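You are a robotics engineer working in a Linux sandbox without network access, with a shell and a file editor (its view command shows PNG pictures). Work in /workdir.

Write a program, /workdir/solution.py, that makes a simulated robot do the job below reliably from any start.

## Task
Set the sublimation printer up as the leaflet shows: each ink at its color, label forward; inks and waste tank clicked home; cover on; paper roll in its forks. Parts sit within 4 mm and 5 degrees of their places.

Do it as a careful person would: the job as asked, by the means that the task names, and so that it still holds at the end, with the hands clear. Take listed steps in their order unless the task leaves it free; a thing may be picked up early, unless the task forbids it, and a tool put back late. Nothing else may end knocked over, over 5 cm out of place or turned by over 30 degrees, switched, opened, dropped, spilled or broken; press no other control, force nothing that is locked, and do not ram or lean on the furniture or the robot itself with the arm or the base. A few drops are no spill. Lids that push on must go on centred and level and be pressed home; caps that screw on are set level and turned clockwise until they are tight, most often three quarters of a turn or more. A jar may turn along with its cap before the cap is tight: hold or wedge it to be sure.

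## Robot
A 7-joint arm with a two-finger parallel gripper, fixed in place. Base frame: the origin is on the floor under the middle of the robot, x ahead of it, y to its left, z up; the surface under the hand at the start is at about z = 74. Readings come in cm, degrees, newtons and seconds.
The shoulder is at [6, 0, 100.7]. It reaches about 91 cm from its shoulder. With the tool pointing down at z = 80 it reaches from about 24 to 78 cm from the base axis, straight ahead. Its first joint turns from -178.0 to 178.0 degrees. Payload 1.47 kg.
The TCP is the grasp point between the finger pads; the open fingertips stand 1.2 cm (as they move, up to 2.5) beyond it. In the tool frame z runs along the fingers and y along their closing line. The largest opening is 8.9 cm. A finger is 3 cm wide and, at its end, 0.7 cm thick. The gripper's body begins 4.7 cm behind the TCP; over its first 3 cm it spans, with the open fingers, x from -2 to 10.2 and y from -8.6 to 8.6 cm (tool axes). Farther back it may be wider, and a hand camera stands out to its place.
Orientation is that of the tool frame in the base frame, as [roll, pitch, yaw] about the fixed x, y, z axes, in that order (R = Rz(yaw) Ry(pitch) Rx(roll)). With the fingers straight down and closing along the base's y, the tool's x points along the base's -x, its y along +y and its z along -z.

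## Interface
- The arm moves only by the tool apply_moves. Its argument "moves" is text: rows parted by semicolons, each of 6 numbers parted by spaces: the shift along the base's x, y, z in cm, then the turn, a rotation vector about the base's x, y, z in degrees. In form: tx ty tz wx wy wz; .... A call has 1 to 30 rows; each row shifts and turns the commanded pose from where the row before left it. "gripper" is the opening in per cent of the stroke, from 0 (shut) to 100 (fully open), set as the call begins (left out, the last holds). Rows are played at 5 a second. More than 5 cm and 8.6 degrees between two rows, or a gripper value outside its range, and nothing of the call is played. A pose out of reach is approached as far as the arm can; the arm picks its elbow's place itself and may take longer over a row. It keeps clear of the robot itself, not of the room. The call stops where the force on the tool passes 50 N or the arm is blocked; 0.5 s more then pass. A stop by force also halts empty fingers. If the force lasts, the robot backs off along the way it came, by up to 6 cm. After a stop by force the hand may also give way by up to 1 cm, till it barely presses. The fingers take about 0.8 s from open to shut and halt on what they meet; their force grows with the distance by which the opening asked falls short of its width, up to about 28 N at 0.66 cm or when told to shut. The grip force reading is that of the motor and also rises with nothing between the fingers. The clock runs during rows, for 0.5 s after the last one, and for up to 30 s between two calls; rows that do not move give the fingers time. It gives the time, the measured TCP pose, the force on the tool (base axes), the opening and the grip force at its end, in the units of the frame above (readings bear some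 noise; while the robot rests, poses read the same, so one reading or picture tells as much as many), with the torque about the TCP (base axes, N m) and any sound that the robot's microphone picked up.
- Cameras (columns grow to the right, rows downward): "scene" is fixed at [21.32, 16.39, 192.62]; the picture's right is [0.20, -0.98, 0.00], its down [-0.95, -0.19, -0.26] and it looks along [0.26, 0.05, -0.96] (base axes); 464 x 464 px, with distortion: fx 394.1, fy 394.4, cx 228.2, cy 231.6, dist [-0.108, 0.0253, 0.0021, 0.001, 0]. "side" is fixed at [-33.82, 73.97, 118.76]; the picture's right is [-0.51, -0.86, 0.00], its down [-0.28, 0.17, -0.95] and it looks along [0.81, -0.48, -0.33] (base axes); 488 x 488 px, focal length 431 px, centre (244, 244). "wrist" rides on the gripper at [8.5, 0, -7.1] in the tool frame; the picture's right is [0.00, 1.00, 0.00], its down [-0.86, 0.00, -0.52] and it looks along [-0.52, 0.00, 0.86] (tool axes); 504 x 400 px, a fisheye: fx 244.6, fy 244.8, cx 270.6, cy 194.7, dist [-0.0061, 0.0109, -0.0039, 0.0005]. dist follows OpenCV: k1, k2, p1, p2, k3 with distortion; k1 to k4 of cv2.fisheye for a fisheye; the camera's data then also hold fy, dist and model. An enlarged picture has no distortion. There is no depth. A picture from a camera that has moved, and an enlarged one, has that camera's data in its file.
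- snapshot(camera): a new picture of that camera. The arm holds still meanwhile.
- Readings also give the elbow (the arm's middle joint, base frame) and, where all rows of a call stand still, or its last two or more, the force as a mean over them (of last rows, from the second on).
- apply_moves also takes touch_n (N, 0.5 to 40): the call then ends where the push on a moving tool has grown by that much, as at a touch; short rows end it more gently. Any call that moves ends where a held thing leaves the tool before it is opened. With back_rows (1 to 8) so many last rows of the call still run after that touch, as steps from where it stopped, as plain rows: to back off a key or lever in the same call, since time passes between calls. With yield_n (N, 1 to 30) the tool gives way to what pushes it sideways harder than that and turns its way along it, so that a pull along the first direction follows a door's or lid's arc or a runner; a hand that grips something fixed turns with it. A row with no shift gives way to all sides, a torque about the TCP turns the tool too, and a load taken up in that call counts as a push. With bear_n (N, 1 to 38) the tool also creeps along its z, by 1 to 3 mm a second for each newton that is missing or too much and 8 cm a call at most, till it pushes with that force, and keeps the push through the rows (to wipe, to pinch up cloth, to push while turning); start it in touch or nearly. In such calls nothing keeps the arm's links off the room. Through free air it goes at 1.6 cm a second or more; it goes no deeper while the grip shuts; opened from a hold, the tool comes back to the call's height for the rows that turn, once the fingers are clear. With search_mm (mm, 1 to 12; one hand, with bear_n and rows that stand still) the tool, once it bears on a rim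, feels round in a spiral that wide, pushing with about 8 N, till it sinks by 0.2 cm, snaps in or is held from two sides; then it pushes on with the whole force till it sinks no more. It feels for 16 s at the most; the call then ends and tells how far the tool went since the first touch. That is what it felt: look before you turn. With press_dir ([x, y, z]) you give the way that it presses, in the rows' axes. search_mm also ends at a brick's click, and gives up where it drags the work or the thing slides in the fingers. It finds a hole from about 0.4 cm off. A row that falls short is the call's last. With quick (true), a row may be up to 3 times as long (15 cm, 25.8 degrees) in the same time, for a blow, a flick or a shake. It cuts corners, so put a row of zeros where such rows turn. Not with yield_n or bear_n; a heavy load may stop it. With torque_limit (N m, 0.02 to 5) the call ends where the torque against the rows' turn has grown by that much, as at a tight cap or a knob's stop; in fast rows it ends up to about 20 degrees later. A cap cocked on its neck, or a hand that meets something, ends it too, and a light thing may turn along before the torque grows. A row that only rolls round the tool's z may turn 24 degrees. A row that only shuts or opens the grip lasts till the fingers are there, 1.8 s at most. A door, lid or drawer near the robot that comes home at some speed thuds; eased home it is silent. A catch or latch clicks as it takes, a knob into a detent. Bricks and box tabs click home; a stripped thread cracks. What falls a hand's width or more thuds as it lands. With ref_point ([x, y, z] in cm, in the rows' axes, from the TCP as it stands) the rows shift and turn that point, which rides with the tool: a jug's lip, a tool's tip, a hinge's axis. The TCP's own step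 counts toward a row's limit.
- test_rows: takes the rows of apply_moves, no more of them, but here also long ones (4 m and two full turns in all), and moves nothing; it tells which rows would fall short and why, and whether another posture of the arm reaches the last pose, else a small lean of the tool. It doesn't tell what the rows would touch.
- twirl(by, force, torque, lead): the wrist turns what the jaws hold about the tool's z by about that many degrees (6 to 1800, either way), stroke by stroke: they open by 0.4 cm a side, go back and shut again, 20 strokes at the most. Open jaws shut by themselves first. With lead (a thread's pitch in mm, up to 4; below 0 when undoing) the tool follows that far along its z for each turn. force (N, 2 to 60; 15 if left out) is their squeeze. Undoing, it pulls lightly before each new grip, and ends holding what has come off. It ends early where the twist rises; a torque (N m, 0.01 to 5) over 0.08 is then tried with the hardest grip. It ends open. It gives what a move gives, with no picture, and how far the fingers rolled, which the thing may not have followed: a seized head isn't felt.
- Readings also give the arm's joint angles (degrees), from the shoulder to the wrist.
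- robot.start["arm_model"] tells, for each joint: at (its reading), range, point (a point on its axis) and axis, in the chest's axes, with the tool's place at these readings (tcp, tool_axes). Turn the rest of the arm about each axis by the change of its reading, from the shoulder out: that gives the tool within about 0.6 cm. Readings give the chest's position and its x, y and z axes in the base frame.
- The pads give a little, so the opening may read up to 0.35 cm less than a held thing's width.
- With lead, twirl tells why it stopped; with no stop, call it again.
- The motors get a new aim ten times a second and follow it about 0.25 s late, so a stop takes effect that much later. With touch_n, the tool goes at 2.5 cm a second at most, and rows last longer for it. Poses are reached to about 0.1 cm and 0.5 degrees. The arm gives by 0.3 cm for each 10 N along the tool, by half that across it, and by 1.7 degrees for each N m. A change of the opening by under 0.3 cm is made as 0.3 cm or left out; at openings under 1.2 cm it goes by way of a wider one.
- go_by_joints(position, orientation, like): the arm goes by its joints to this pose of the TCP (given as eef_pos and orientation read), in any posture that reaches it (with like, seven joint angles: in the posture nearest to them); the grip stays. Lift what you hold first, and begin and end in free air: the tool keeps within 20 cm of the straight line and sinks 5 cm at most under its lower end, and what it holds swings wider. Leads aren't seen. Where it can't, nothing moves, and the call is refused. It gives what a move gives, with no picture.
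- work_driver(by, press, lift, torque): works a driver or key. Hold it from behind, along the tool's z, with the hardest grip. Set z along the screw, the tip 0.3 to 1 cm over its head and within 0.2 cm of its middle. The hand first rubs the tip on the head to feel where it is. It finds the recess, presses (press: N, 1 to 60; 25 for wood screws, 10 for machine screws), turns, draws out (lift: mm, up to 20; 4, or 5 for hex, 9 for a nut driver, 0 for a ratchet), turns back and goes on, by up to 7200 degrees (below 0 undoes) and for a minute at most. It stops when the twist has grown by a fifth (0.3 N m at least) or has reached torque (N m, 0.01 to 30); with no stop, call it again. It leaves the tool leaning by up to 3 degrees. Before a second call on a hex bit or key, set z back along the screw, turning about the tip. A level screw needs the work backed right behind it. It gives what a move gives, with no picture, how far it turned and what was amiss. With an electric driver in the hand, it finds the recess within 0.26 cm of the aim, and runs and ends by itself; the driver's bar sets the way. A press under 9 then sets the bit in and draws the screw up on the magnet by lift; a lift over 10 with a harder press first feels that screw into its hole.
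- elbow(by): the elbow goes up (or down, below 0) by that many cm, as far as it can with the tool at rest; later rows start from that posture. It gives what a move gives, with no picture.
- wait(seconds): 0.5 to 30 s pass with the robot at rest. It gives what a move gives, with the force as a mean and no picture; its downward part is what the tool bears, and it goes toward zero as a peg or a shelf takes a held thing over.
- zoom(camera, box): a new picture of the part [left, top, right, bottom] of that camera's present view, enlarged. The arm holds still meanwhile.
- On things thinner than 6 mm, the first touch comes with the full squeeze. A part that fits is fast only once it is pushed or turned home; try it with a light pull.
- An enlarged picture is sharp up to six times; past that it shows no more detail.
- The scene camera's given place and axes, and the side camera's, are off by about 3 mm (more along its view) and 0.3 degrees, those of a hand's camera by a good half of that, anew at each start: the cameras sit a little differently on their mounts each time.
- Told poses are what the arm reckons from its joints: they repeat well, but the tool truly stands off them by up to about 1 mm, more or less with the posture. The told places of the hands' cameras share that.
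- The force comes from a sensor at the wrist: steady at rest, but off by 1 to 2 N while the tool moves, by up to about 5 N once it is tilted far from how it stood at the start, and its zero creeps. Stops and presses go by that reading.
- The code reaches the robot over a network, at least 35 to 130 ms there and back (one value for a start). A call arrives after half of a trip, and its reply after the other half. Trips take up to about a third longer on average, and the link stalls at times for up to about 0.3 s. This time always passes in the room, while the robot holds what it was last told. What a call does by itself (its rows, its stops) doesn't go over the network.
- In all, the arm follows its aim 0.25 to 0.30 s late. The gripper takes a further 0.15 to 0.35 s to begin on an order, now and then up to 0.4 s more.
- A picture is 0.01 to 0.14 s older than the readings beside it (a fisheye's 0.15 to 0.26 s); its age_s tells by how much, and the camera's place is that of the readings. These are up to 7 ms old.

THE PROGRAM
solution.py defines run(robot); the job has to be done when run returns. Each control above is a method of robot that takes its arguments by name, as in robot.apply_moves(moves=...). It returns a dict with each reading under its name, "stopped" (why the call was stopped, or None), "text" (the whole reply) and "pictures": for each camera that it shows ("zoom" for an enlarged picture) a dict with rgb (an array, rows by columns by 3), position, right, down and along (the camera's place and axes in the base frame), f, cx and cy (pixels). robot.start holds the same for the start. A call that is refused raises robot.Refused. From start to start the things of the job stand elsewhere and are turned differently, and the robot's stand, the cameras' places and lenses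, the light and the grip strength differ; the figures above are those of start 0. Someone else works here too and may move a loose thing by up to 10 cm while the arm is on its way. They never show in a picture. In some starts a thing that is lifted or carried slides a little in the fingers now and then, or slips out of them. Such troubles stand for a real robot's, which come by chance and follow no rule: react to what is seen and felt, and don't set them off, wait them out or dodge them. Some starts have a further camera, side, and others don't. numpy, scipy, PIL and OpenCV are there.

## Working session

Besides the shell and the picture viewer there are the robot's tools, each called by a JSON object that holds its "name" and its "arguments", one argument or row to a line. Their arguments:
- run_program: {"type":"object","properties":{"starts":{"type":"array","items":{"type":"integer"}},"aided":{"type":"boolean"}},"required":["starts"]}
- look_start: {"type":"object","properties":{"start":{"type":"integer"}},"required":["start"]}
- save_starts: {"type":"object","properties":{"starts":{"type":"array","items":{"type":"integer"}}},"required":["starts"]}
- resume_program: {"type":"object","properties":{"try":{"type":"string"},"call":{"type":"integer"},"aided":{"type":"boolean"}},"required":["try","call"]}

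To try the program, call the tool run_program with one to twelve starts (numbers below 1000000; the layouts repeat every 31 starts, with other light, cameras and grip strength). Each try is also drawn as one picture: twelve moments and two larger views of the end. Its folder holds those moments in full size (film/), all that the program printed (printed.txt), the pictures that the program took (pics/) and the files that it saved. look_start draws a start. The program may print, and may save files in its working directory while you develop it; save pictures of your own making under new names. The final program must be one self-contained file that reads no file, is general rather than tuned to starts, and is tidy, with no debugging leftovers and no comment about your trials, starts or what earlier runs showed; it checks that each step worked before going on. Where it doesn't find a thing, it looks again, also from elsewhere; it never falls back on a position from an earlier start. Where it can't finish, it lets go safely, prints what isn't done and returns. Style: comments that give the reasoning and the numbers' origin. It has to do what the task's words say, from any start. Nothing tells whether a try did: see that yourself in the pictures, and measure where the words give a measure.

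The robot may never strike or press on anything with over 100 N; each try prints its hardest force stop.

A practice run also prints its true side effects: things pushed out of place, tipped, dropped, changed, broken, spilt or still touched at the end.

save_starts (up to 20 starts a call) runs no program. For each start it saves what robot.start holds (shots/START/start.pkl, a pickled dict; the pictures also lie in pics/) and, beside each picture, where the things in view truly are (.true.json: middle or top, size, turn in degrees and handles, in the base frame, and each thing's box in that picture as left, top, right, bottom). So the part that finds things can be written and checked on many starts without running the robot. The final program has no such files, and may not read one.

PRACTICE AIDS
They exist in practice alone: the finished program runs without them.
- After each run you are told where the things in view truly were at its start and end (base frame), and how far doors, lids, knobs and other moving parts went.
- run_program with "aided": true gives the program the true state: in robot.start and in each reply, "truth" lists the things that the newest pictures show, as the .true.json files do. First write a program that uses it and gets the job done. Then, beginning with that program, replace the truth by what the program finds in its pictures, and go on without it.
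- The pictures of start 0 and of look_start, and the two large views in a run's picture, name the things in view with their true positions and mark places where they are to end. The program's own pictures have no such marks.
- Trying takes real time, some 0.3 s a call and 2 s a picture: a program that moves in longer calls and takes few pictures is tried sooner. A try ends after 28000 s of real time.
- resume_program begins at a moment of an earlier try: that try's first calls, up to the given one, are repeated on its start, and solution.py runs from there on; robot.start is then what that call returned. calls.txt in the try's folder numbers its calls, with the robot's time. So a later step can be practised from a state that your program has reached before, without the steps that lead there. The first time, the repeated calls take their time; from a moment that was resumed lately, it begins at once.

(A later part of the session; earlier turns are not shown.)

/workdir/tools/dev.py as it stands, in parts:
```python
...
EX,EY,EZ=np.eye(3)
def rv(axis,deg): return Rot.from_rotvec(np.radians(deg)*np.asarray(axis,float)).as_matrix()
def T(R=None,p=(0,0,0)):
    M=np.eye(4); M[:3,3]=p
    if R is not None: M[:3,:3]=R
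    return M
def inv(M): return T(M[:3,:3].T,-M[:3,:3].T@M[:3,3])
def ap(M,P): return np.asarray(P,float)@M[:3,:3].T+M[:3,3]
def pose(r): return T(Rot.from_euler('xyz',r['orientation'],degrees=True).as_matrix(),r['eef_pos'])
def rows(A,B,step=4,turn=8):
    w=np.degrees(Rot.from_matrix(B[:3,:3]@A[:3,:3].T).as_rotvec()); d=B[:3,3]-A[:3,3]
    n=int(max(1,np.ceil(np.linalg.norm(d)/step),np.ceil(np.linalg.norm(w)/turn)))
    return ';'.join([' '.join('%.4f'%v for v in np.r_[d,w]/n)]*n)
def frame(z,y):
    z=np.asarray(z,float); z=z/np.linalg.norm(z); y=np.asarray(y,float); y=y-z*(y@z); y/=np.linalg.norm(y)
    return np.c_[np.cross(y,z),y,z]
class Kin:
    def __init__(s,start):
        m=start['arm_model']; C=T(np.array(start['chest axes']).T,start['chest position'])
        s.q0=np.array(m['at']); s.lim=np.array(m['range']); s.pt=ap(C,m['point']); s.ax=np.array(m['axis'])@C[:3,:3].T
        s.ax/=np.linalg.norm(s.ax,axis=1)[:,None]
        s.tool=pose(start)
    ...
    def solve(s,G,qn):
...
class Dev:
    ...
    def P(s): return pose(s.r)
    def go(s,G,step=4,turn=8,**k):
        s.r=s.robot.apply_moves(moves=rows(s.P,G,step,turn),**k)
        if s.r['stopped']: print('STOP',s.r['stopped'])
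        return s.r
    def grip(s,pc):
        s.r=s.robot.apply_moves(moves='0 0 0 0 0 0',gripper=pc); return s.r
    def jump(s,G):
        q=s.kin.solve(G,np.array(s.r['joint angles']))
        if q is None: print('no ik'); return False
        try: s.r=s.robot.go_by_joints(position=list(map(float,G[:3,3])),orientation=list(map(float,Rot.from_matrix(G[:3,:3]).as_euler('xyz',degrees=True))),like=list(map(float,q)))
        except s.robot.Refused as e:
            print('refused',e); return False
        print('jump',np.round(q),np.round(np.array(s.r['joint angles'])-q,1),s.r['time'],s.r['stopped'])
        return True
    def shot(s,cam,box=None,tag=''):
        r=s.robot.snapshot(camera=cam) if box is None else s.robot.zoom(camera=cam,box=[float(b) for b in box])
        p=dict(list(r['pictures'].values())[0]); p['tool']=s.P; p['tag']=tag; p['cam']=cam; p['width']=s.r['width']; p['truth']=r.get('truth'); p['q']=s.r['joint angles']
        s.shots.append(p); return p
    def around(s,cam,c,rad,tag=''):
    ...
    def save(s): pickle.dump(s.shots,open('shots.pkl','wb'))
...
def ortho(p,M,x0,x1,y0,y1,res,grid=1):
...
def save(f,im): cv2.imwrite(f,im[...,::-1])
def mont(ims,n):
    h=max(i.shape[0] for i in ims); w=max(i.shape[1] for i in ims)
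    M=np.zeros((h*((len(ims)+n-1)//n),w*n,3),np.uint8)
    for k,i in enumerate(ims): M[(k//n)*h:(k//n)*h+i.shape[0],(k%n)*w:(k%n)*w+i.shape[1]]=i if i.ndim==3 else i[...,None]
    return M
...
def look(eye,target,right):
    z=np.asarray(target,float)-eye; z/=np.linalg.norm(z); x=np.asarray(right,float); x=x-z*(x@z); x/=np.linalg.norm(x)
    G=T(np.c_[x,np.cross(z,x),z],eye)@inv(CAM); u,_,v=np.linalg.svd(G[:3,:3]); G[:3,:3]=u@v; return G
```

View /tmp/a.png

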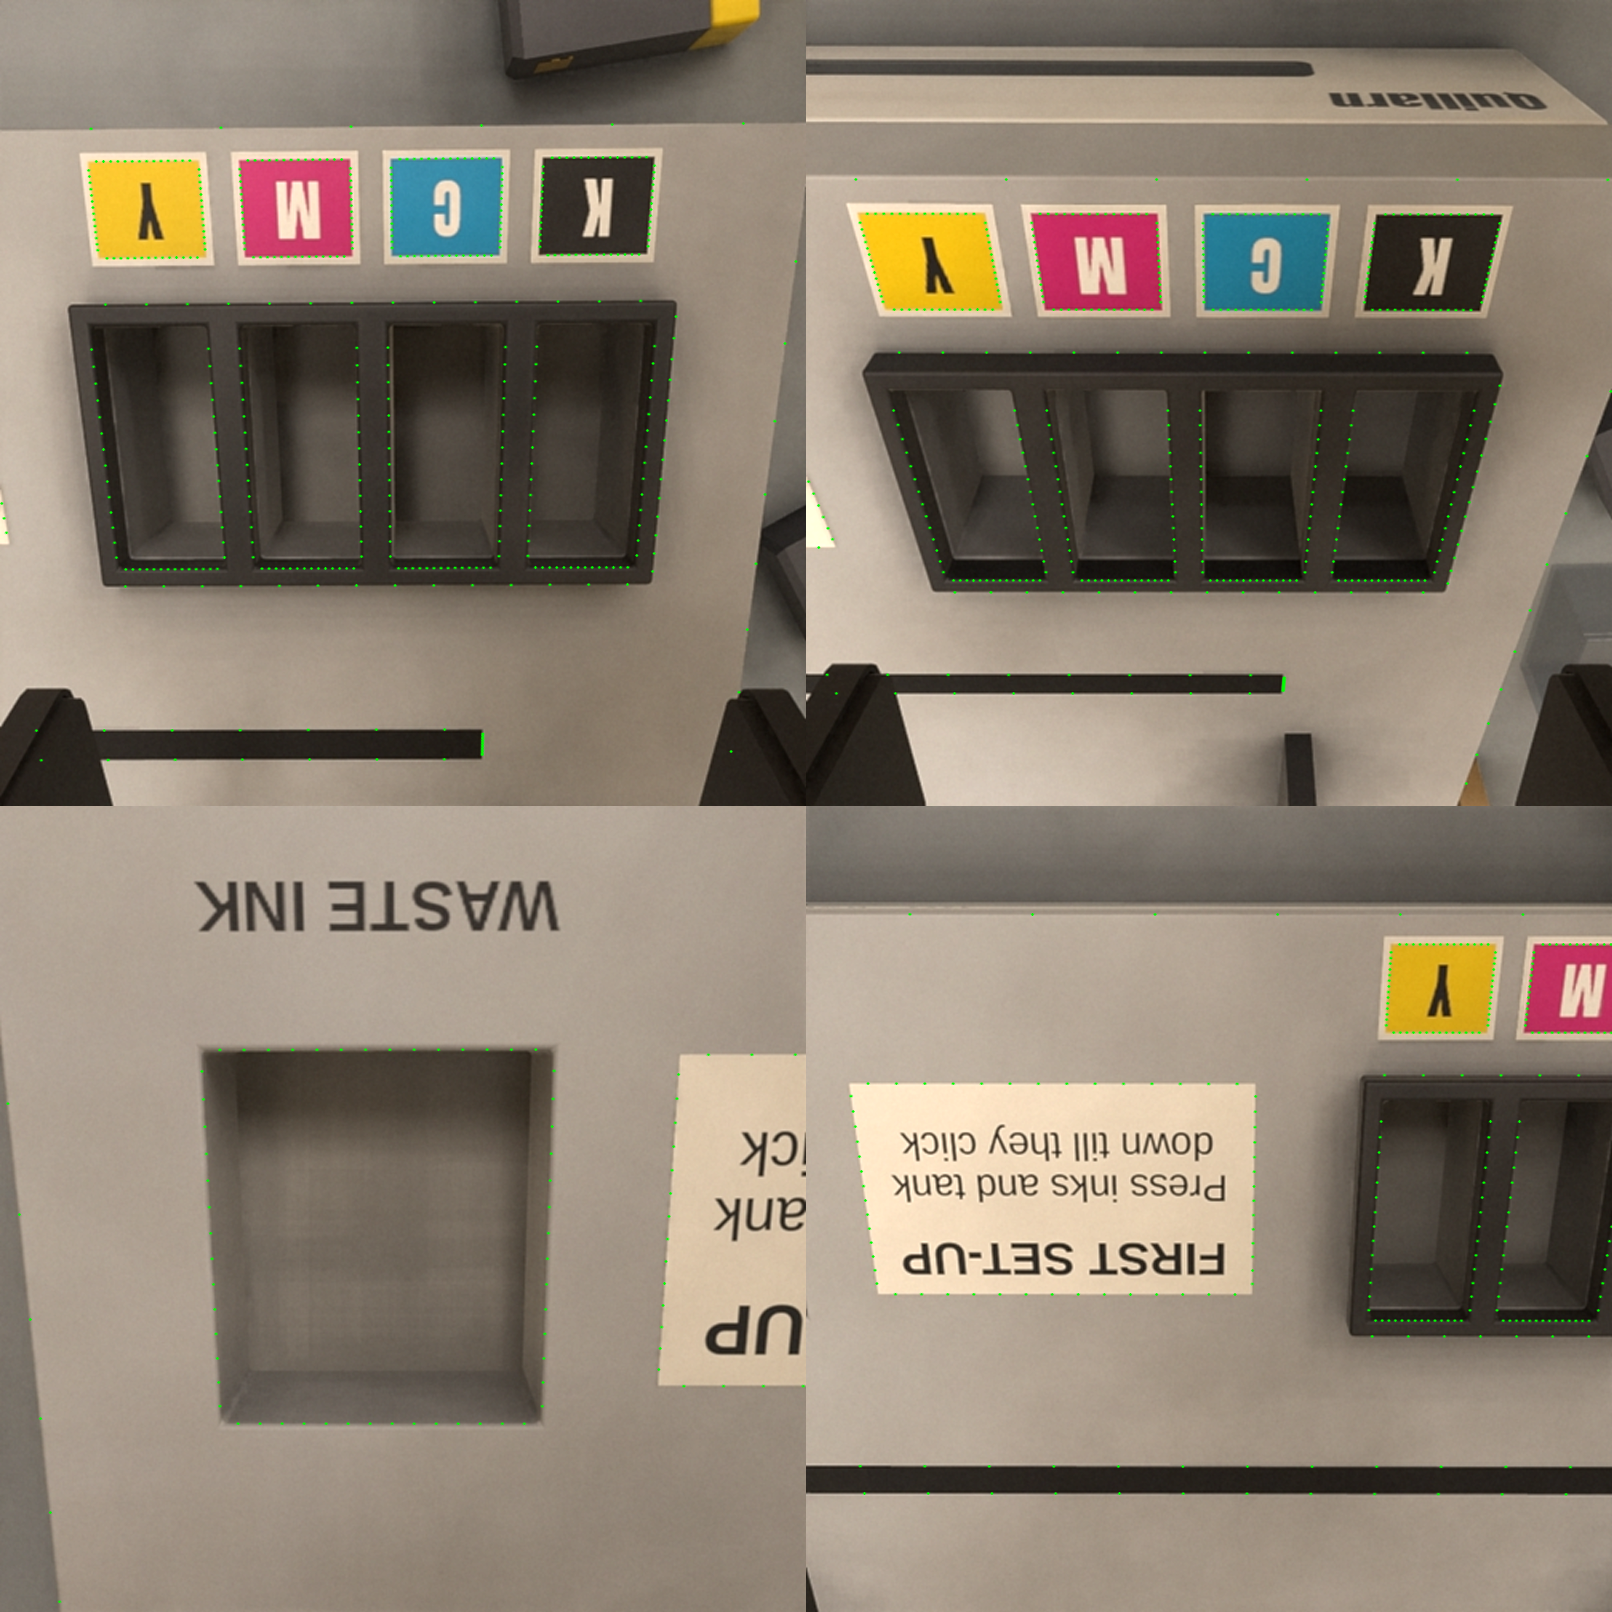

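View /tmp/b.png

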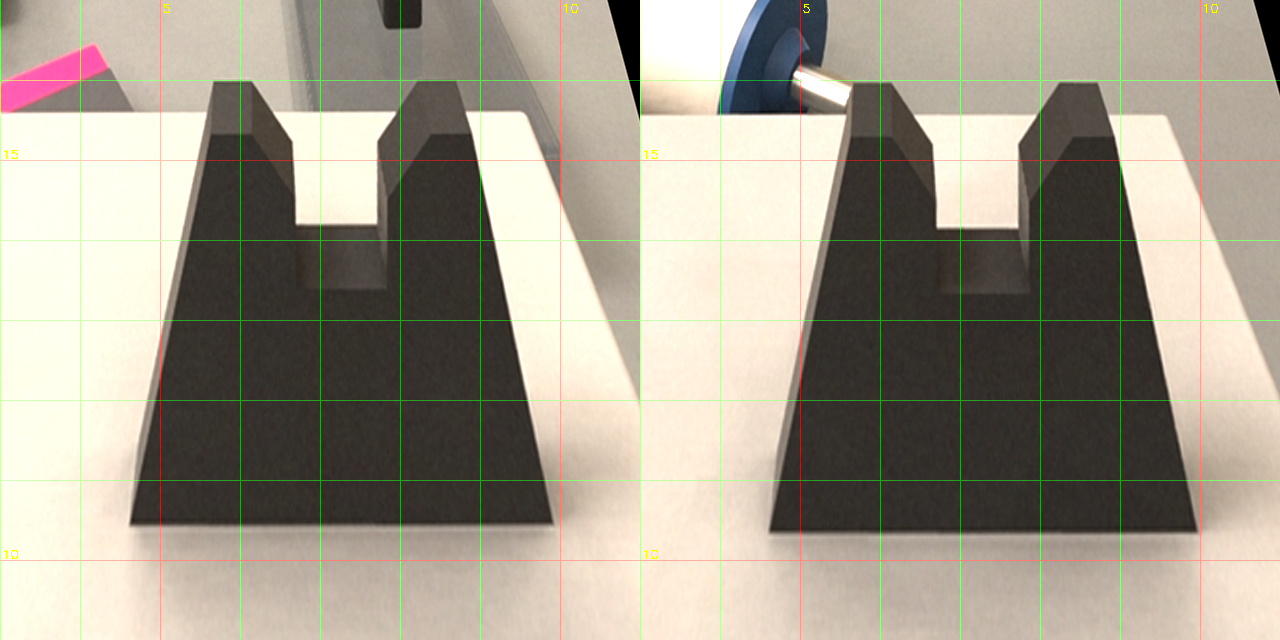

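```bash
cd /workdir; cat > solution.py <<'E'
import sys; sys.path.insert(0,'/workdir/tools')
from dev import *
def run(robot):
    d=Dev(robot)
    def view(c,rad,tag,offs):
        c=np.array(c,float); a=np.r_[c[0]-6,c[1],0]; a/=np.linalg.norm(a); l=np.cross(EZ,a)
        for o in offs:
            eye=c+a*o[0]+l*o[1]+EZ*o[2]
            f=c-eye; f/=np.linalg.norm(f); right=np.cross(EZ,f) if np.hypot(o[0],o[1])>5 else l
            G=look(eye,c+(f*[1,1,0])*2,right)
            if d.P[2,3]<100: d.go(T(d.P[:3,:3],np.r_[d.P[:2,3],101]))
            if not d.jump(T(G[:3,:3],np.r_[G[:2,3],max(101,G[2,3])])): continue
            d.go(G); d.around('wrist',c,rad,tag)
    view([23.1,41.7,75.1],5,'K',[(-1,0,24),(0,14,21),(0,-14,22)])
    view([40.6,50.4,76.9],8,'cover',[(-2,0,25),(-14,0,22),(-6,14,22)])
    view([54,-3.3,76.9],5,'tank',[(-1,0,25),(-14,0,22),(-4,-14,22)])
    view([72.8,-7.6,77.7],16,'roll',[(-8,0,27),(-18,0,22),(-12,-16,24)])
    d.go(T(d.P[:3,:3],np.r_[d.P[:2,3],104]))
    d.jump(T(frame(-EZ,EX),[10,-40,105]))
    d.shot('scene',[0,0,464,464],'all'); d.shot('side',[0,130,260,390],'side'); d.shot('scene',[60,80,290,310],'riser')
    d.save()
E
```

```text
(no output)
```

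{"name": "run_program", "arguments": {
  "starts": [1]
}}

```text
start 1: the program ran to its end; ended at 33 s after 23 calls; force stops 0; side effects: none; picture: runs/007_start1/film.png
truly, at the start (base frame, cm): ink bay cover middle [40.6, 50.4, 76.9], turned 137.0 degrees; transfer paper roll middle [72.8, -7.6, 77.7], turned 72.0 degrees; waste ink tank middle [54.0, -3.3, 76.9], turned -88.0 degrees; black ink cartridge middle [23.1, 41.7, 75.1], turned -28.0 degrees; cyan ink cartridge middle [21.9, 29.0, 75.1], turned 173.0 degrees; magenta ink cartridge middle [35.9, 39.9, 75.1], turned -13.0 degrees; yellow ink cartridge middle [30.6, 19.6, 75.1], turned -37.0 degrees; roll cradle middle [72.8, -7.6, 75.1], turned -18.0 degrees; sublimation printer middle [54.7, 20.7, 81.8], turned -45.0 degrees
truly, at the end (base frame, cm): ink bay cover middle [40.6, 50.4, 76.9], turned 137.0 degrees; transfer paper roll middle [72.8, -7.6, 77.7], turned 72.0 degrees; waste ink tank middle [54.0, -3.3, 76.9], turned -88.0 degrees; black ink cartridge middle [23.1, 41.7, 75.1], turned -28.0 degrees; cyan ink cartridge middle [21.9, 29.0, 75.1], turned 173.0 degrees; magenta ink cartridge middle [35.9, 39.9, 75.1], turned -13.0 degrees; yellow ink cartridge middle [30.6, 19.6, 75.1], turned -37.0 degrees; roll cradle middle [72.8, -7.6, 75.1], turned -18.0 degrees; dog picture pane middle [92.0, -21.7, 79.1], turned -45.0 degrees; diffuser tube middle [89.0, -31.2, 77.5], turned -135.0 degrees; hills picture pane middle [98.5, -15.2, 79.1], turned -45.0 degrees; hills picture pane middle [99.9, -29.6, 79.1], turned -45.0 degrees; sublimation printer middle [54.7, 20.7, 81.8], turned -45.0 degrees
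no ik
jump [ 76.  -4.   0. 114.  -5.  71. -80.] [-9.1 -0.1  8.9  0.1  0.6 -0.2 -0.3] 5.6 None
/workdir/tools/dev.py:41: RuntimeWarning: divide by zero encountered in scalar divide
  dq*=min(1,20/np.abs(dq).max())
jump [ 60.  -4.   0. 114.   4.  70.  81.] [-10.5  -0.   10.4  -0.1   0.4   0.1  -0.4] 12.1 None
no ik
no ik
jump [  63.   21.   -1.   82.   -5.   75. -104.] [-3.3  0.2  4.2 -0.2 -1.5  0.2  1. ] 19.2 None
no ik
no ik
jump [-12.  -2.  -0. 112.   5.  69.  96.] [ 15.4  -0.2 -15.1   0.2  -0.7  -0.1   0.5] 26.6 None
no ik
no ik
jump [-18.  24.   1.  79.   9.  72. 113.] [ 1.3 -0.  -1.7 -0.   0.7  0.1 -0.6] 30.8 None
no ik
```

```bash
cd /workdir; cat > /tmp/v.py <<'E'
import sys; sys.path.insert(0,'/workdir/tools')
from dev import *
S=pickle.load(open('runs/007_start1/shots.pkl','rb'))
save('/tmp/a.png',mont([np.clip(p['rgb']*1.4,0,255).astype(np.uint8) for p in S],4))
E
python3 /tmp/v.py
```

```text
(no output)
```

View /tmp/a.png

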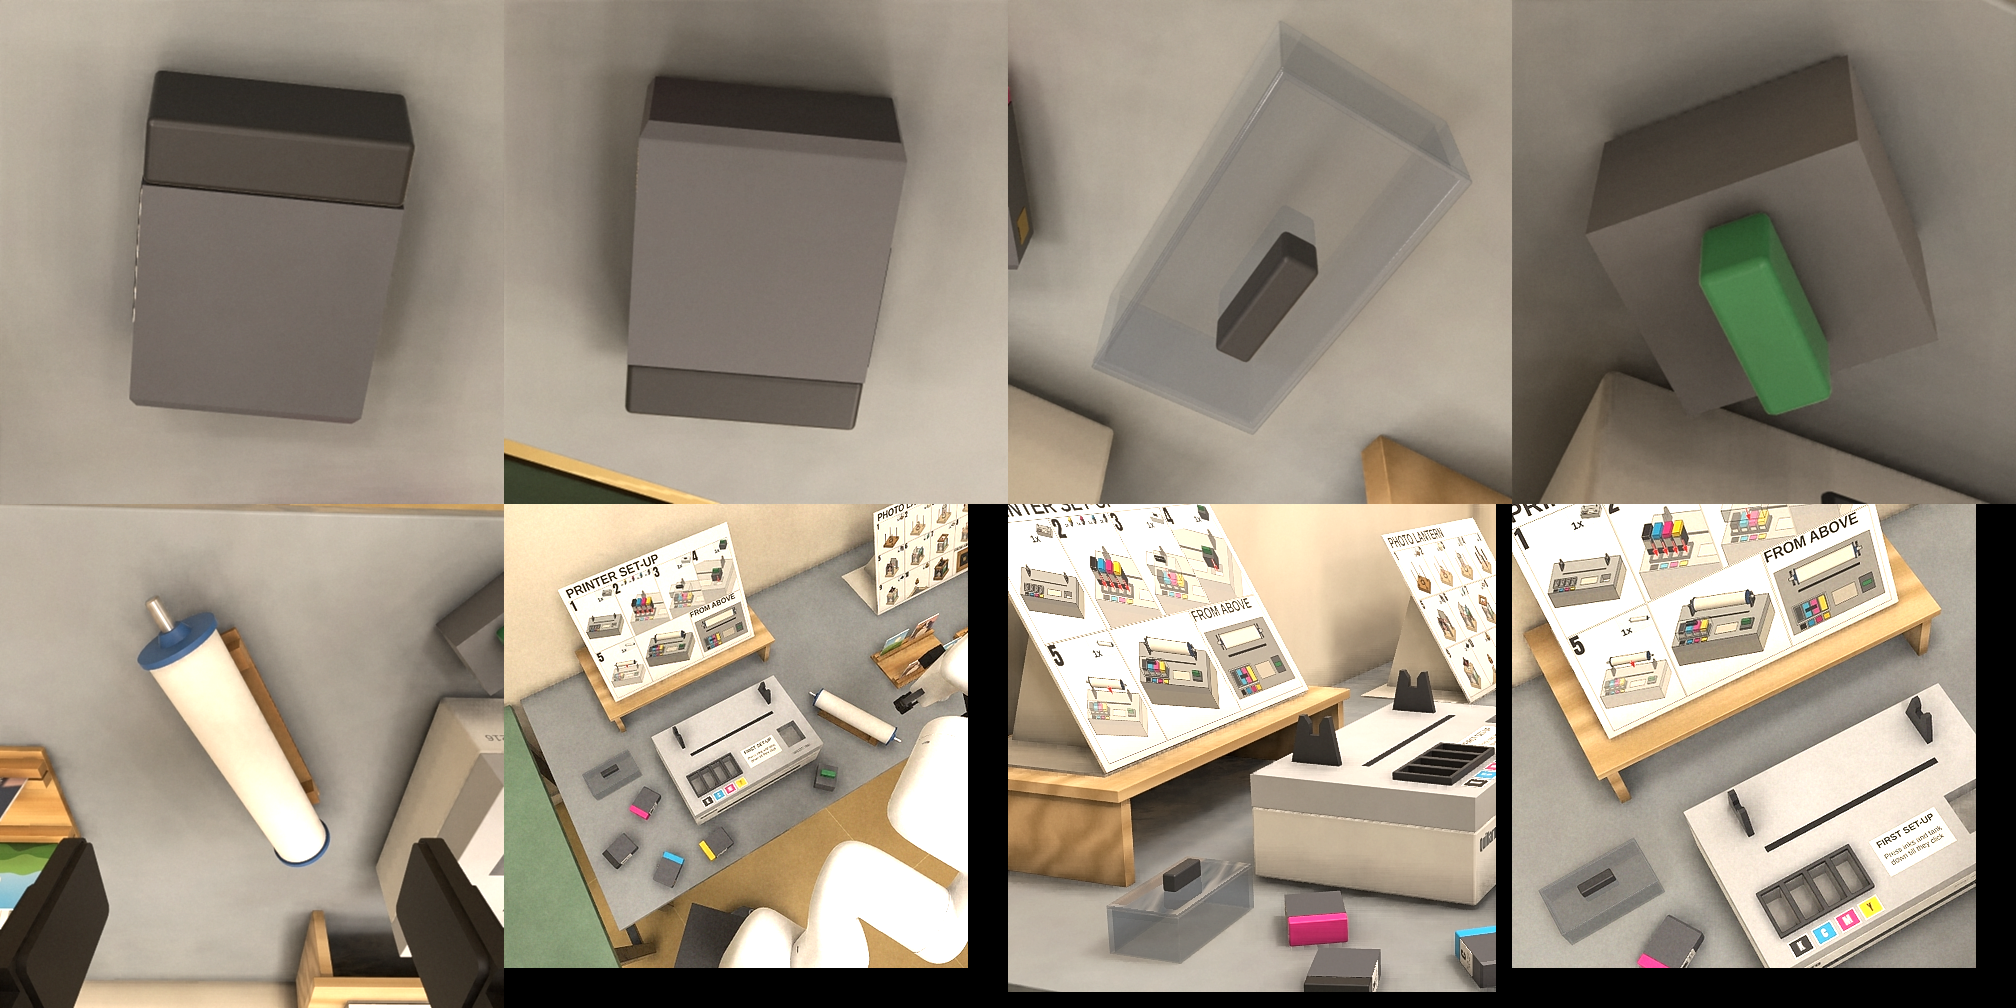

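```bash
cd /workdir; cat > /tmp/v.py <<'E'
import sys; sys.path.insert(0,'/workdir/tools')
from dev import *
import glob
ims=[]
for s in (5,19,22,3,10,20):
    d=pickle.load(open(f'shots/{s}/start.pkl','rb')); th={}
    for f in glob.glob(f'shots/{s}/pics/*.true.json'):
        for t in json.load(open(f))['things']: th[t['name']]=t
    t=th['sublimation printer']; Pr=T(rv(EZ,t['yaw']),t['centre'][:2]+[74])
    p=d['pictures']['scene']; im=ortho(p,Pr,-60,80,-75,60,4.6,grid=10); ims.append(np.clip(im*1.3,0,255).astype(np.uint8))
    print(s,ap(inv(Pr),[6,0,74]).round(1))
save('/tmp/a.png',mont(ims,3))
import collections
R=collections.defaultdict(list)
for s in range(31):
    th={}
    for f in glob.glob(f'shots/{s}/pics/*.true.json'):
        for t in json.load(open(f))['things']: th[t['name']]=t
    if 'sublimation printer' not in th: continue
    t=th['sublimation printer']; Pr=T(rv(EZ,t['yaw']),t['centre'][:2]+[74])
    for n,u in th.items(): R[n.split()[-1]].append(np.r_[ap(inv(Pr),u['centre'])[:2],(u['yaw']-t['yaw'])%180])
    R['base'].append(np.r_[ap(inv(Pr),[6,0,74])[:2],0])
for n,v in R.items(): print(n,np.min(v,0).round(1),np.max(v,0).round(1))
E
python3 /tmp/v.py
```

```text
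5 [-19.8 -64.1   0. ]
19 [ -4.  -52.3   0. ]
22 [  6.  -52.3   0. ]
3 [ -8.2 -49.1   0. ]
10 [ -4.7 -54.1   0. ]
20 [-19.8 -49.1   0. ]
cover [-38.8 -10.9   0. ] [-24.8  16.2 178. ]
roll [23.4 -7.2 61. ] [ 41.   11.4 117. ]
tank [ -3.9 -18.2   2. ] [ 45.   17.6 169. ]
cartridge [-43.3 -20.7   0. ] [  8.3  19.4 179. ]
printer [0. 0. 0.] [0. 0. 0.]
base [-24.  -64.1   0. ] [  6.  -42.3   0. ]
cradle [32.8 -7.2  8. ] [36.9 -5.9 27. ]
leaflet [  1.2  33.9 178. ] [  1.2  33.9 178. ]
```

View /tmp/a.png

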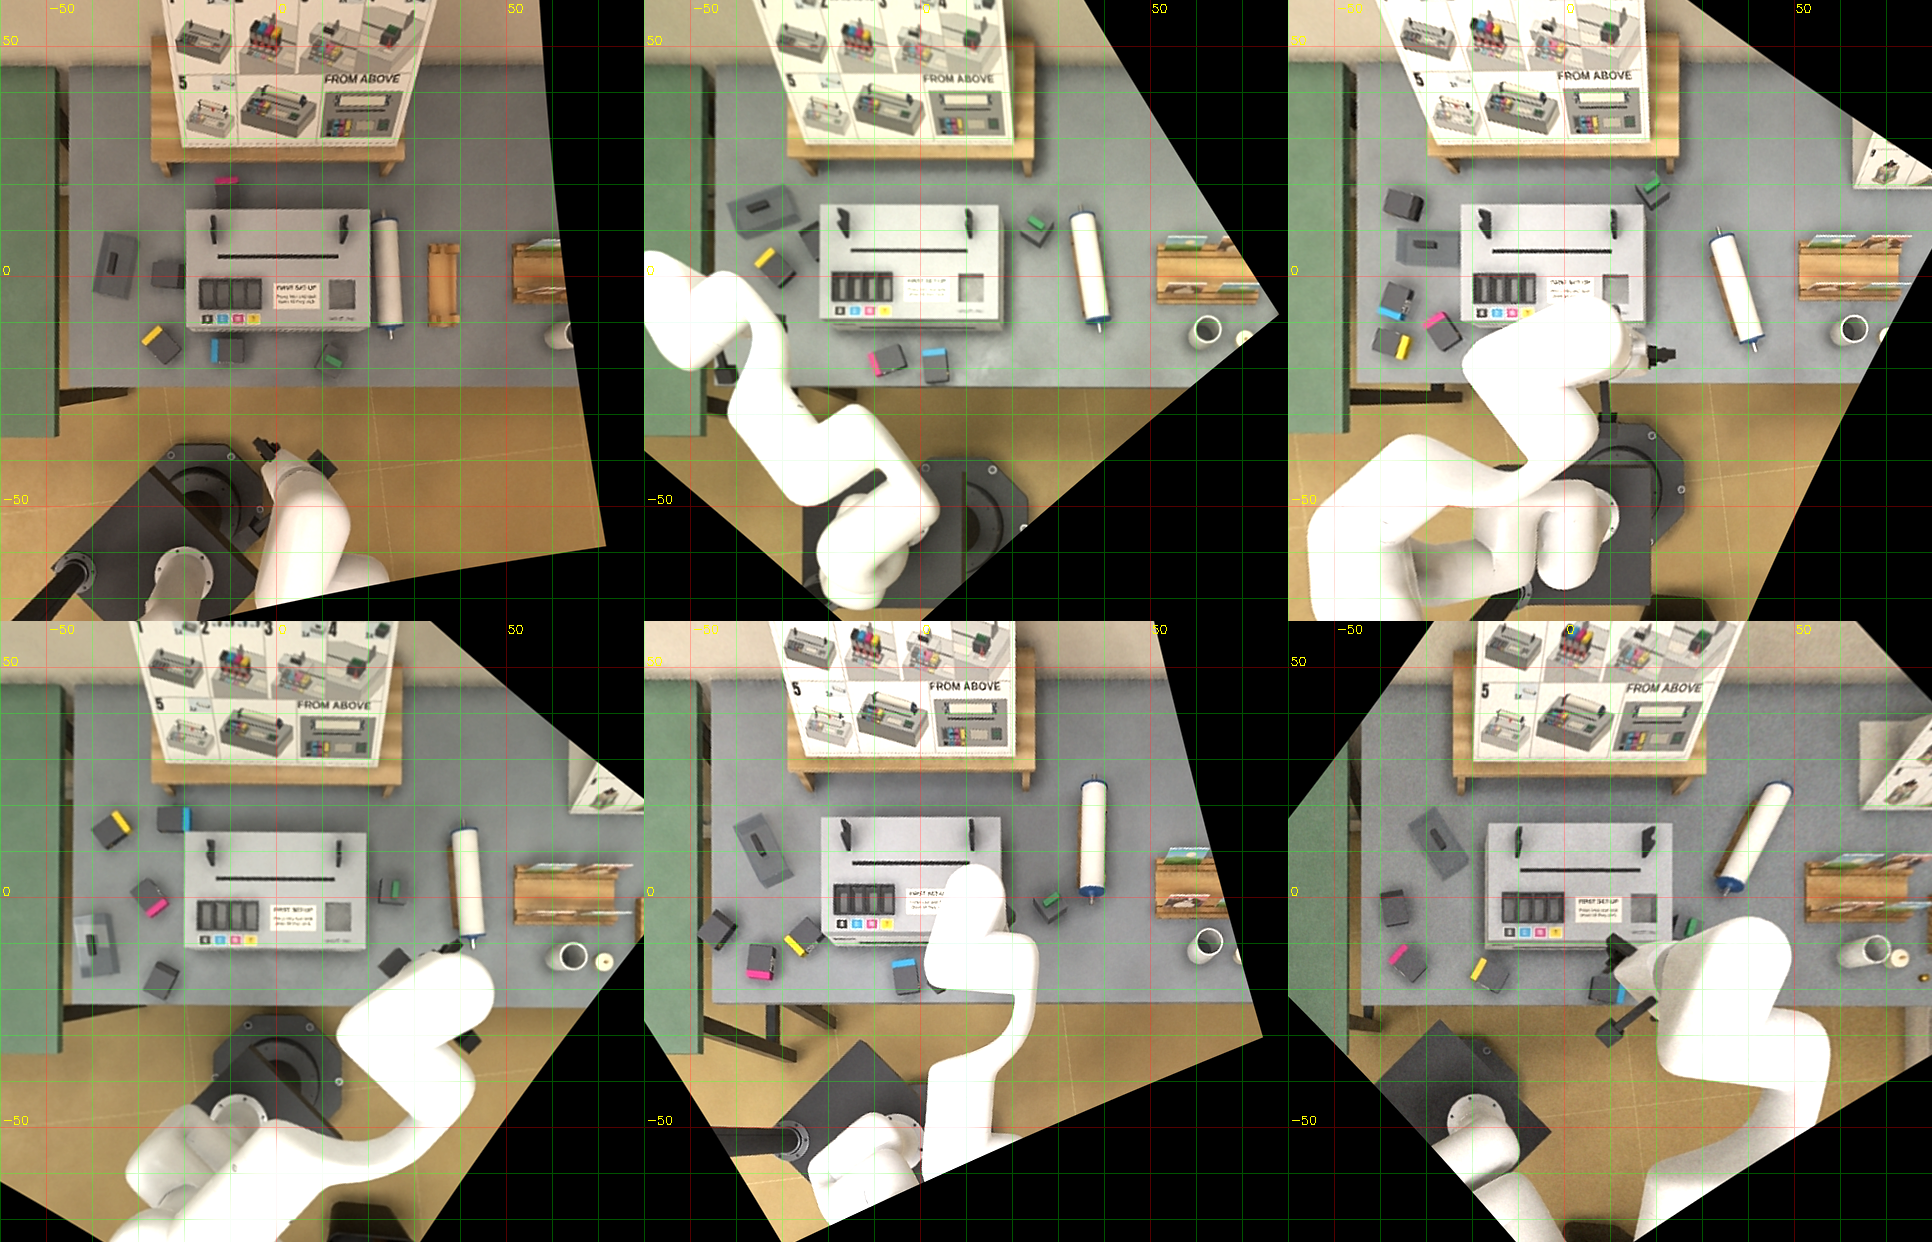

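```bash
mkdir -p /workdir/src; cd /workdir; cat > src/10_geometry.py <<'E'
import itertools

import cv2
import numpy as np
from scipy.spatial.transform import Rotation

# ----------------------------------------------------------------------------
# Geometry. Lengths are cm, angles degrees, poses 4 x 4 matrices.
# ----------------------------------------------------------------------------

X, Y, Z = np.eye(3)


def pose(rotation=None, position=(0, 0, 0)):
    m = np.eye(4)
    m[:3, 3] = position
    if rotation is not None:
        m[:3, :3] = rotation
    return m


def shift(x, y=None, z=None):
    return pose(None, x if y is None else (x, y, z))


def turn(axis, degrees):
    return pose(cv2.Rodrigues(np.radians(degrees) * np.asarray(axis, float))[0])


def nudge(v):
    """The pose of a shift v[:3] and a rotation vector v[3:]."""
    return shift(v[:3]) @ turn(v[3:], 1.0)


def inverse(m):
    return pose(m[:3, :3].T, -m[:3, :3].T @ m[:3, 3])


def apply(m, points):
    """Points through one pose, or through each of a stack of poses."""
    points = np.asarray(points, float)
    if m.ndim == 2:
        return points @ m[:3, :3].T + m[:3, 3]
    return points @ m[:, :3, :3].transpose(0, 2, 1) + m[:, None, :3, 3]


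def difference(a, b):
    """The shift and the rotation vector, in outer axes, that take pose a to pose b."""
    rotation = Rotation.from_matrix(b[:3, :3] @ a[:3, :3].T).as_rotvec(degrees=True)
    return np.r_[b[:3, 3] - a[:3, 3], rotation]


def length(v):
    return np.linalg.norm(v, axis=-1)


def unit(v):
    v = np.asarray(v, float)
    return v / np.maximum(length(v), 1e-9)[..., None]


def axes_from(z, y):
    """The rotation whose z is given and whose y comes nearest to the given one."""
    z = unit(z)
    x = unit(np.cross(y, z))
    return np.c_[x, np.cross(z, x), z]


def grid(*values):
    return np.array(list(itertools.product(*values)), float)


class Box:
    """A box given by its ranges along the axes of a frame."""

    def __init__(self, xs, ys, zs, frame=np.eye(4)):
        ranges = np.sort(np.array([xs, ys, zs], float), axis=1)
        self.half = (ranges[:, 1] - ranges[:, 0]) / 2
        self.frame = frame @ shift(ranges.mean(axis=1))

    def at(self, frame, grown=0.0):
        return Box(*[(-h, h) for h in self.half + grown], frame @ self.frame)

    def surface(self, spacing):
        """Points on all faces, corners included."""
        points = grid(*[np.linspace(-h, h, int(np.ceil(2 * h / spacing)) + 1) for h in self.half])
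        return apply(self.frame, points[(np.abs(points) > self.half - 1e-6).any(axis=1)])

    def distance(self, points):
        """Signed distance of points from the box."""
        out = np.abs(apply(inverse(self.frame), points)) - self.half
        return length(np.maximum(out, 0)) + np.minimum(out.max(axis=-1), 0)

    def hides(self, eye, points):
        """Whether the box stands between the eye and each point."""
        local = inverse(self.frame)
        start = apply(local, eye)
        ray = apply(local, points) - start
        ray = np.where(np.abs(ray) < 1e-9, 1e-9, ray)
        a, b = (-self.half - start) / ray, (self.half - start) / ray
        enter, leave = np.minimum(a, b).max(axis=-1), np.maximum(a, b).min(axis=-1)
        return (enter < leave) & (enter < 1) & (leave > 0)


def gaps(points, radii, boxes):
    """For each set of balls (sets, balls, 3), its smallest gap to any of the boxes."""
    least = np.full(len(points), 99.0)
    middle = points.mean(axis=1)
    reach = (length(points - middle[:, None]) + radii).max(axis=1)
    for box in boxes:
        near = box.distance(middle) - reach < np.minimum(least, 6.0)
        if near.any():
            least[near] = np.minimum(least[near], (box.distance(points[near]) - radii).min(axis=1))
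    return least


E
cat > src/20_arm.py <<'E'
# ----------------------------------------------------------------------------
# The hand's shape and the arm's kinematics.
# ----------------------------------------------------------------------------

FULL_OPENING = 8.89


def fingertip(opening):
    """How far the fingertips stand beyond the TCP.

    The fingers ride on links 5.5 cm long, which gives the data sheet's 1.2 cm
    when open and 2.5 cm at most.
    """
    return np.sqrt(5.5 ** 2 - (opening / 2 - 0.9) ** 2) - 3.0


def hand_boxes(opening):
    """The hand in the tool frame, measured from pictures of it: fingers first, then the rest."""
    tip, inner = fingertip(opening), opening / 2
    boxes = []
    for s in (1, -1):
        boxes += [Box((-1.6, 1.6), (s * inner, s * (inner + 0.7)), (tip - 4.0, tip)),
                  Box((-0.9, 0.9), (s * inner, s * (inner + 1.35)), (tip - 4.0, tip - 0.8))]
    for s in (1, -1):
        boxes += [Box((-1.5, 1.5), (s * (inner - 0.1), s * (inner + 1.7)), (-5.0, tip - 4.0)),
                  Box((-0.7, 0.7), (s * inner, s * (inner + 3.0)), (-8.5, tip - 4.7)),
                  Box((-0.7, 0.7), (s * inner, s * (5.6 + 0.34 * opening)), (-8.5, tip - 6.0))]
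    return boxes + [Box((-2.3, 2.3), (-5, 5), (-8, -4.7)), Box((-3.1, 3.1), (-5, 5), (-11.5, -8)),
                    Box((-3.7, 3.7), (-4.6, 4.6), (-15, -11.5)), Box((-5.6, -3), (-2, 2), (-12.2, -7.8))]


def hand_balls(opening):
    """The hand as balls (centres, radii): its boxes' surfaces, the camera on its stalk, the flange."""
    points = np.vstack([box.surface(2.1) for box in hand_boxes(opening)])
    balls = np.array([[9.2, 0, -8.2, 1.9], [7.0, 0, -9.9, 1.0], [5.0, 0, -11.3, 1.2], [0, -4.7, -16.6, 1.4],
                      [0, 0, -16.5, 4.2], [0, 0, -20, 4.6], [0, 0, -24, 4.8], [0, 0, -27, 4.8]])
    return np.vstack([points, balls[:, :3]]), np.r_[np.zeros(len(points)), balls[:, 3]]


def tool_pose(reading):
    rotation = Rotation.from_euler("xyz", reading["orientation"], degrees=True).as_matrix()
    return pose(rotation, reading["eef_pos"])


class Arm:
    """Forward and inverse kinematics for many postures at once, from the robot's own arm model."""

    LINK_RADII = np.array([7.0, 8.0, 7.0, 7.0, 7.0, 7.5, 5.0])

    def __init__(self, start):
        model = start["arm_model"]
        chest = pose(np.array(start["chest axes"]).T, start["chest position"])
        self.zero = np.array(model["at"], float)
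        self.points = apply(chest, model["point"])
        self.axes = unit(np.array(model["axis"]) @ chest[:3, :3].T)
        self.tool = tool_pose(start)
        self.shoulder = self.points[1]
        # Room is left at each joint's ends for the small moves that follow a plan.
        self.limits = np.array(model["range"], float) + [7, -7]
        self.limits[3, 0] = 33  # the elbow is straight at 23 degrees

    def forward(self, q):
        """Tool poses, and a point and the axis of each joint, for postures q (n, 7)."""
        q = np.atleast_2d(q)
        frame = np.tile(np.eye(4), (len(q), 1, 1))
        points, axes = np.empty((2, len(q), 7, 3))
        for i, (point, axis) in enumerate(zip(self.points, self.axes)):
            points[:, i] = frame[:, :3, :3] @ point + frame[:, :3, 3]
            axes[:, i] = frame[:, :3, :3] @ axis
            k = np.cross(np.eye(3), axis)
            angle = np.radians(q[:, i] - self.zero[i])[:, None, None]
            joint = np.tile(np.eye(4), (len(q), 1, 1))
            joint[:, :3, :3] += np.sin(angle) * k + (1 - np.cos(angle)) * (k @ k)
            joint[:, :3, 3] = point - joint[:, :3, :3] @ point
            frame = frame @ joint
        return frame @ self.tool, points, axes

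    def links(self, points):
        """Centres of the balls that stand for the upper arm, the elbow, the forearm and the wrist."""
        shoulder, elbow, wrist, flange = points[:, 1], points[:, 3], points[:, 5], points[:, 6]
        forearm = [elbow + t * (wrist - elbow) for t in (0, 0.25, 0.5, 0.75, 1)]
        return np.stack([(shoulder + elbow) / 2] + forearm + [flange], axis=1)

    def strain(self, q):
        """A cost for nearing joint limits and for swinging the elbow out sideways."""
        room = np.minimum(q - self.limits[:, 0], self.limits[:, 1] - q)
        return (np.maximum(1 - room / 22, 0) ** 2).sum(axis=-1) + (q[..., 2] / 70) ** 2

    def reach(self, goals, q, rounds=30, relax=True):
        """Damped least squares from postures q to the goals; gives postures and which got there."""
        q = np.array(q, float)
        for step in range(rounds):
            tool, points, axes = self.forward(q)
            spin = Rotation.from_matrix(goals[:, :3, :3] @ tool[:, :3, :3].transpose(0, 2, 1)).as_rotvec()
            error = np.c_[(goals[:, :3, 3] - tool[:, :3, 3]) / 30, spin]  # 30 cm count as one radian
            jac = np.concatenate([np.cross(axes, tool[:, None, :3, 3] - points) / 30, axes], axis=2)
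            low, high = q - self.limits[:, 0], self.limits[:, 1] - q
            mobility = np.where(np.minimum(low, high) < 0.5, 0.03, 1.0)[:, :, None]
            wish = np.zeros_like(q)
            if relax and step < rounds - 6:
                wish = np.radians(0.4 * (np.maximum(22 - low, 0) - np.maximum(22 - high, 0)))
                wish[:, 2] -= np.radians(0.08 * q[:, 2])
            rest = error - np.einsum("nj,njk->nk", wish, jac)
            gram = jac.transpose(0, 2, 1) @ (mobility * jac) + 3e-4 * np.eye(6)
            move = np.degrees(wish + (mobility * jac @ np.linalg.solve(gram, rest[:, :, None]))[:, :, 0])
            move *= 25 / np.maximum(np.abs(move).max(axis=1, keepdims=True), 25)
            q = np.clip(q + move, self.limits[:, 0], self.limits[:, 1])
        return q, length(error) < 0.003

    def postures(self, goals):
        """Elbow-up postures for each goal, from seeds all round the wrist: (goal's index, posture)."""
        goals = np.asarray(goals)
        wrist = goals[:, :3, 3] - 24.7 * goals[:, :3, 2] - self.shoulder  # 24.7 cm: TCP to the wrist's plane
        index = np.repeat(np.flatnonzero(length(wrist) < 72.5), 9)  # 64.9 cm of arm and 7.6 of wrist offset
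        if not len(index):
            return index, np.zeros((0, 7))
        q = np.tile([0.0, 15, 0, 90, 0, 80, 0], (len(index), 1))
        q[:, 0] = np.degrees(np.arctan2(wrist[index, 1], wrist[index, 0]))
        q[:, [4, 6]] = np.tile(grid((-70, 0, 70), (-125, 0, 125)), (len(index) // 9, 1))
        q, reached = self.reach(goals[index], q)
        reached &= (self.forward(q)[1][:, 3, 2] > self.shoulder[2] + 4) & (np.abs(q[:, 2]) < 100)
        index, q = index[reached], q[reached]
        _, first = np.unique(np.c_[index, np.round(q[:, [4, 6]] / 40)], axis=0, return_index=True)
        return index[first], q[first]


E
cat > /tmp/t.py <<'E'
import pickle,time
exec(open('/workdir/src/10_geometry.py').read()+open('/workdir/src/20_arm.py').read())
d=pickle.load(open('/workdir/shots/1/start.pkl','rb'))
a=Arm(d)
print(a.forward([[-102.3, -71.0, 54.2, 115.2, 55.4, 111.0, 129.5],[6.6, 42.5, 44.1, 48.3, -32.8, 128.3, 171.2],[-19.3, 3.4, 53.1, 119.0, -3.4, 59.2, 170.4]])[0][:,:3,3])
G=np.array([turn(Z,y)@pose(axes_from(-Z,Y)) for y in range(0,360,30)]); G[:,:3,3]=[50,0,80]
t=time.time(); i,q=a.postures(G); print(time.time()-t); print(np.c_[i,q.round(),a.strain(q).round(2)])
print(len(hand_balls(6)[0]))
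for r in (76,78,80,84,88,90):
  G=np.array([shift(r,0,77)@turn(Y,-t)@pose(axes_from(-Z,-Y)) for t in range(0,70,5)]+[shift(r,0,77)@turn(Y,-t)@pose(axes_from(-Z,Y)) for t in range(0,70,5)]); i,q=a.postures(G); print(r,sorted(set(i.tolist())))
E
python3 /tmp/t.py
```

```text
[[ 4.50188838e+01 -5.71292113e-03  1.05008390e+02]
 [ 5.25798687e+01  1.85099387e+01  1.05926901e+02]
 [ 4.55626884e+01  2.56029234e+01  9.40611339e+01]]
0.02906942367553711
[[ 0.00e+00 -4.80e+01  1.60e+01  4.70e+01  1.34e+02 -2.00e+01  3.60e+01
  -1.65e+02  1.23e+00]
 [ 0.00e+00  5.40e+01  1.80e+01 -5.30e+01  1.34e+02  2.50e+01  3.80e+01
   1.62e+02  1.12e+00]
 [ 1.00e+00 -7.70e+01  5.70e+01  8.30e+01  1.29e+02 -6.70e+01  6.50e+01
  -1.65e+02  2.19e+00]
 [ 1.00e+00  3.00e+00  1.10e+01 -3.00e+00  1.35e+02  1.00e+00  3.40e+01
   1.49e+02  2.00e-02]
 [ 2.00e+00 -1.00e+00  1.10e+01  1.00e+00  1.35e+02 -0.00e+00  3.40e+01
   1.20e+02  0.00e+00]
 [ 3.00e+00 -2.00e+00  1.10e+01  2.00e+00  1.35e+02 -1.00e+00  3.40e+01
   9.00e+01  0.00e+00]
 [ 4.00e+00 -0.00e+00  1.10e+01  0.00e+00  1.35e+02  0.00e+00  3.50e+01
   6.00e+01  0.00e+00]
 [ 4.00e+00 -3.00e+00  1.10e+01  3.00e+00  1.35e+02 -1.00e+00  3.50e+01
   6.10e+01  0.00e+00]
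 [ 5.00e+00  1.00e+00  1.10e+01 -1.00e+00  1.35e+02  0.00e+00  3.50e+01
   3.00e+01  0.00e+00]
 [ 6.00e+00 -1.00e+00  1.10e+01  1.00e+00  1.35e+02 -0.00e+00  3.50e+01
   0.00e+00  0.00e+00]
 [ 7.00e+00 -2.00e+00  1.10e+01  2.00e+00  1.35e+02 -1.00e+00  3.50e+01
  -2.90e+01  0.00e+00]
 [ 8.00e+00  2.50e+01  1.20e+01 -2.40e+01  1.35e+02  8.00e+00  3.50e+01
  -6.60e+01  1.20e-01]
 [ 8.00e+00 -3.00e+00  1.10e+01  3.00e+00  1.35e+02 -1.00e+00  3.50e+01
  -5.90e+01  0.00e+00]
 [ 9.00e+00 -3.00e+00  1.10e+01  3.00e+00  1.35e+02 -1.00e+00  3.50e+01
  -8.90e+01  0.00e+00]
 [ 1.00e+01 -3.00e+00  1.10e+01  3.00e+00  1.35e+02 -1.00e+00  3.40e+01
  -1.19e+02  0.00e+00]
 [ 1.10e+01 -4.00e+00  1.10e+01  4.00e+00  1.35e+02 -1.00e+00  3.40e+01
  -1.49e+02  2.00e-02]
 [ 1.10e+01  7.70e+01  5.80e+01 -8.40e+01  1.29e+02  6.70e+01  6.60e+01
   1.65e+02  2.18e+00]]
456
76 [0, 1, 2, 3, 4, 5, 6, 7, 8, 9, 10, 11, 12, 13, 14, 15, 16, 17, 18, 19, 20, 21, 22, 23, 24, 25, 26, 27]
78 [0, 1, 2, 3, 4, 5, 6, 7, 8, 9, 10, 11, 12, 13, 15, 16, 17, 18, 19, 20, 21, 22, 23, 24, 25, 26, 27]
80 [1, 2, 3, 4, 5, 6, 7, 8, 9, 10, 11, 12, 13, 16, 17, 18, 19, 20, 21, 22, 23, 24, 25, 26, 27]
84 [4, 5, 6, 7, 8, 9, 10, 11, 12, 13, 18, 19, 20, 21, 22, 23, 24, 25, 26, 27]
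88 [6, 7, 8, 9, 10, 11, 12, 21, 22, 23, 24, 25]
90 []
```

```bash
cd /workdir; sed -i 's/self.shoulder\[2\] + 4) \& /self.shoulder[2] - 6) \& /' src/20_arm.py; cat > tools/old.py <<'E'
from dev import *
import types
ns={}
exec(open('/workdir/src/10_geometry.py').read()+open('/workdir/src/20_arm.py').read(),ns)
class K2:
    def __init__(s,start): s.a=ns['Arm'](start)
    def solve(s,G,qn):
        i,q=s.a.postures([G])
        if not len(i): return None
        return q[np.argmin(s.a.strain(q)+np.abs(q-qn).sum(1)/400)]
def mk(robot,start=None):
    st=start or robot.start
    d=Dev(robot,st); d.kin=K2(st); d.st=st; return d
def brief(r): return {k:v for k,v in r.items() if k not in('text','pictures','truth','chest position','chest axes','elbow','joint angles','orientation','ft_torque',"joints allow a turn about the tool's z of")}
E
cat > solution.py <<'E'
import sys; sys.path.insert(0,'/workdir/tools')
from old import *
def run(robot):
    t0=time.time()
    d=mk(robot)
    Pr=T(rv(EZ,-45),[54.66,20.72,74])
    def up(G,h): return T(G[:3,:3],G[:3,3]+EZ*h)
    def settle(G):
        for _ in range(2):
            d.r=robot.apply_moves(moves=rows(d.P,G)+';0 0 0 0 0 0'); print('  err',(d.P[:3,3]-G[:3,3]).round(3))
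    # black cartridge: foot frame
    yaw=-28; dn=rv(EZ,yaw)@EX
    C=T(np.c_[EZ,np.cross(-dn,EZ),-dn],[23.1,41.7,75.1])@T(None,[0,0,-3.5])
    z=np.array([-1,0,-1])/2**.5; x=np.array([1,0,-1])/2**.5
    G=T(np.c_[x,np.cross(z,x),z]); corner=ap(G,[-1.6,0,2.26]); G[:3,3]=np.array([-0.85,0,5.1])-corner
    A=C@G
    d.jump(up(A,22)); d.grip(80); d.go(up(A,7)); settle(up(A,7)); d.around('wrist',ap(C,[0,0,3.5]),6,'hover')
    print(brief(d.go(A,touch_n=6))); settle(A); d.around('wrist',ap(C,[0,0,3.5]),6,'at')
    print(brief(d.grip(0))); print(brief(d.go(up(A,22))))
    S=Pr@T(None,[-13.8,-5.2,11.4])
    d.jump(up(S@G,10)); d.go(up(S@G,1)); settle(up(S@G,1)); d.around('wrist',ap(S,[0,0,2]),8,'pre'); d.shot('wrist',None,'raw'); d.around('side',ap(S,[0,0,2]),10,'side')
    print(brief(d.go(up(S@G,-2.2),step=.5,touch_n=8))); print(brief(d.grip(75))); d.around('side',ap(S,[0,0,2]),10,'side')
    d.go(up(S@G,9))
    P=T(frame(-EZ,Pr[:3,0]),ap(S,[0,0,12])); d.jump(P); d.grip(0); d.around('wrist',ap(S,[0,0,2]),8,'top')
    d.go(up(P,-3.5))
    r=d.go(up(P,-8),step=.5,touch_n=3); print(brief(r))
    for k in range(12):
        d.r=robot.apply_moves(moves='0 0 -0.12 0 0 0;0 0 0 0 0 0'); print(brief(d.r))
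        if abs(d.r['wrist_force'][2])>38 or 'click' in d.r['text']: break
    d.go(P); d.around('side',ap(S,[0,0,2]),10,'side');d.around('wrist',ap(S,[0,0,2]),8,'top'); d.grip(100)
    # tank
    K=T(rv(EZ,-88),[54,-3.3,74]); G=T(frame(-EZ,EY),[0,0,4.4+2.45]); A=K@G
    if d.kin.solve(up(A,20),np.zeros(7)) is None or 1: 
        G=T(frame(-EZ,-EY),[0,0,4.4+2.45]); A=K@G
    d.go(up(P,6)); d.jump(up(A,20)); d.go(up(A,8)); settle(up(A,8)); d.around('wrist',ap(K,[0,0,3]),6,'tank'); d.grip(40)
    print(brief(d.go(A,touch_n=6))); print(brief(d.grip(0))); d.go(up(A,20))
    S=Pr@T(None,[12.5,-5.2,10.6]); d.jump(up(S@G,10)); d.go(up(S@G,1)); settle(up(S@G,1)); d.around('wrist',ap(S,[0,0,2]),9,'pre'); d.around('side',ap(S,[0,0,2]),10,'side')
    print(brief(d.go(up(S@G,-4),step=.5,touch_n=5)))
    print(brief(d.go(up(S@G,-4.5),step=.2,touch_n=30)))
    d.grip(40); d.go(up(S@G,8));  d.around('wrist',ap(S,[0,0,2]),9,'post')
    d.save(); print(time.time()-t0)
E
```

```text
(no output)
```

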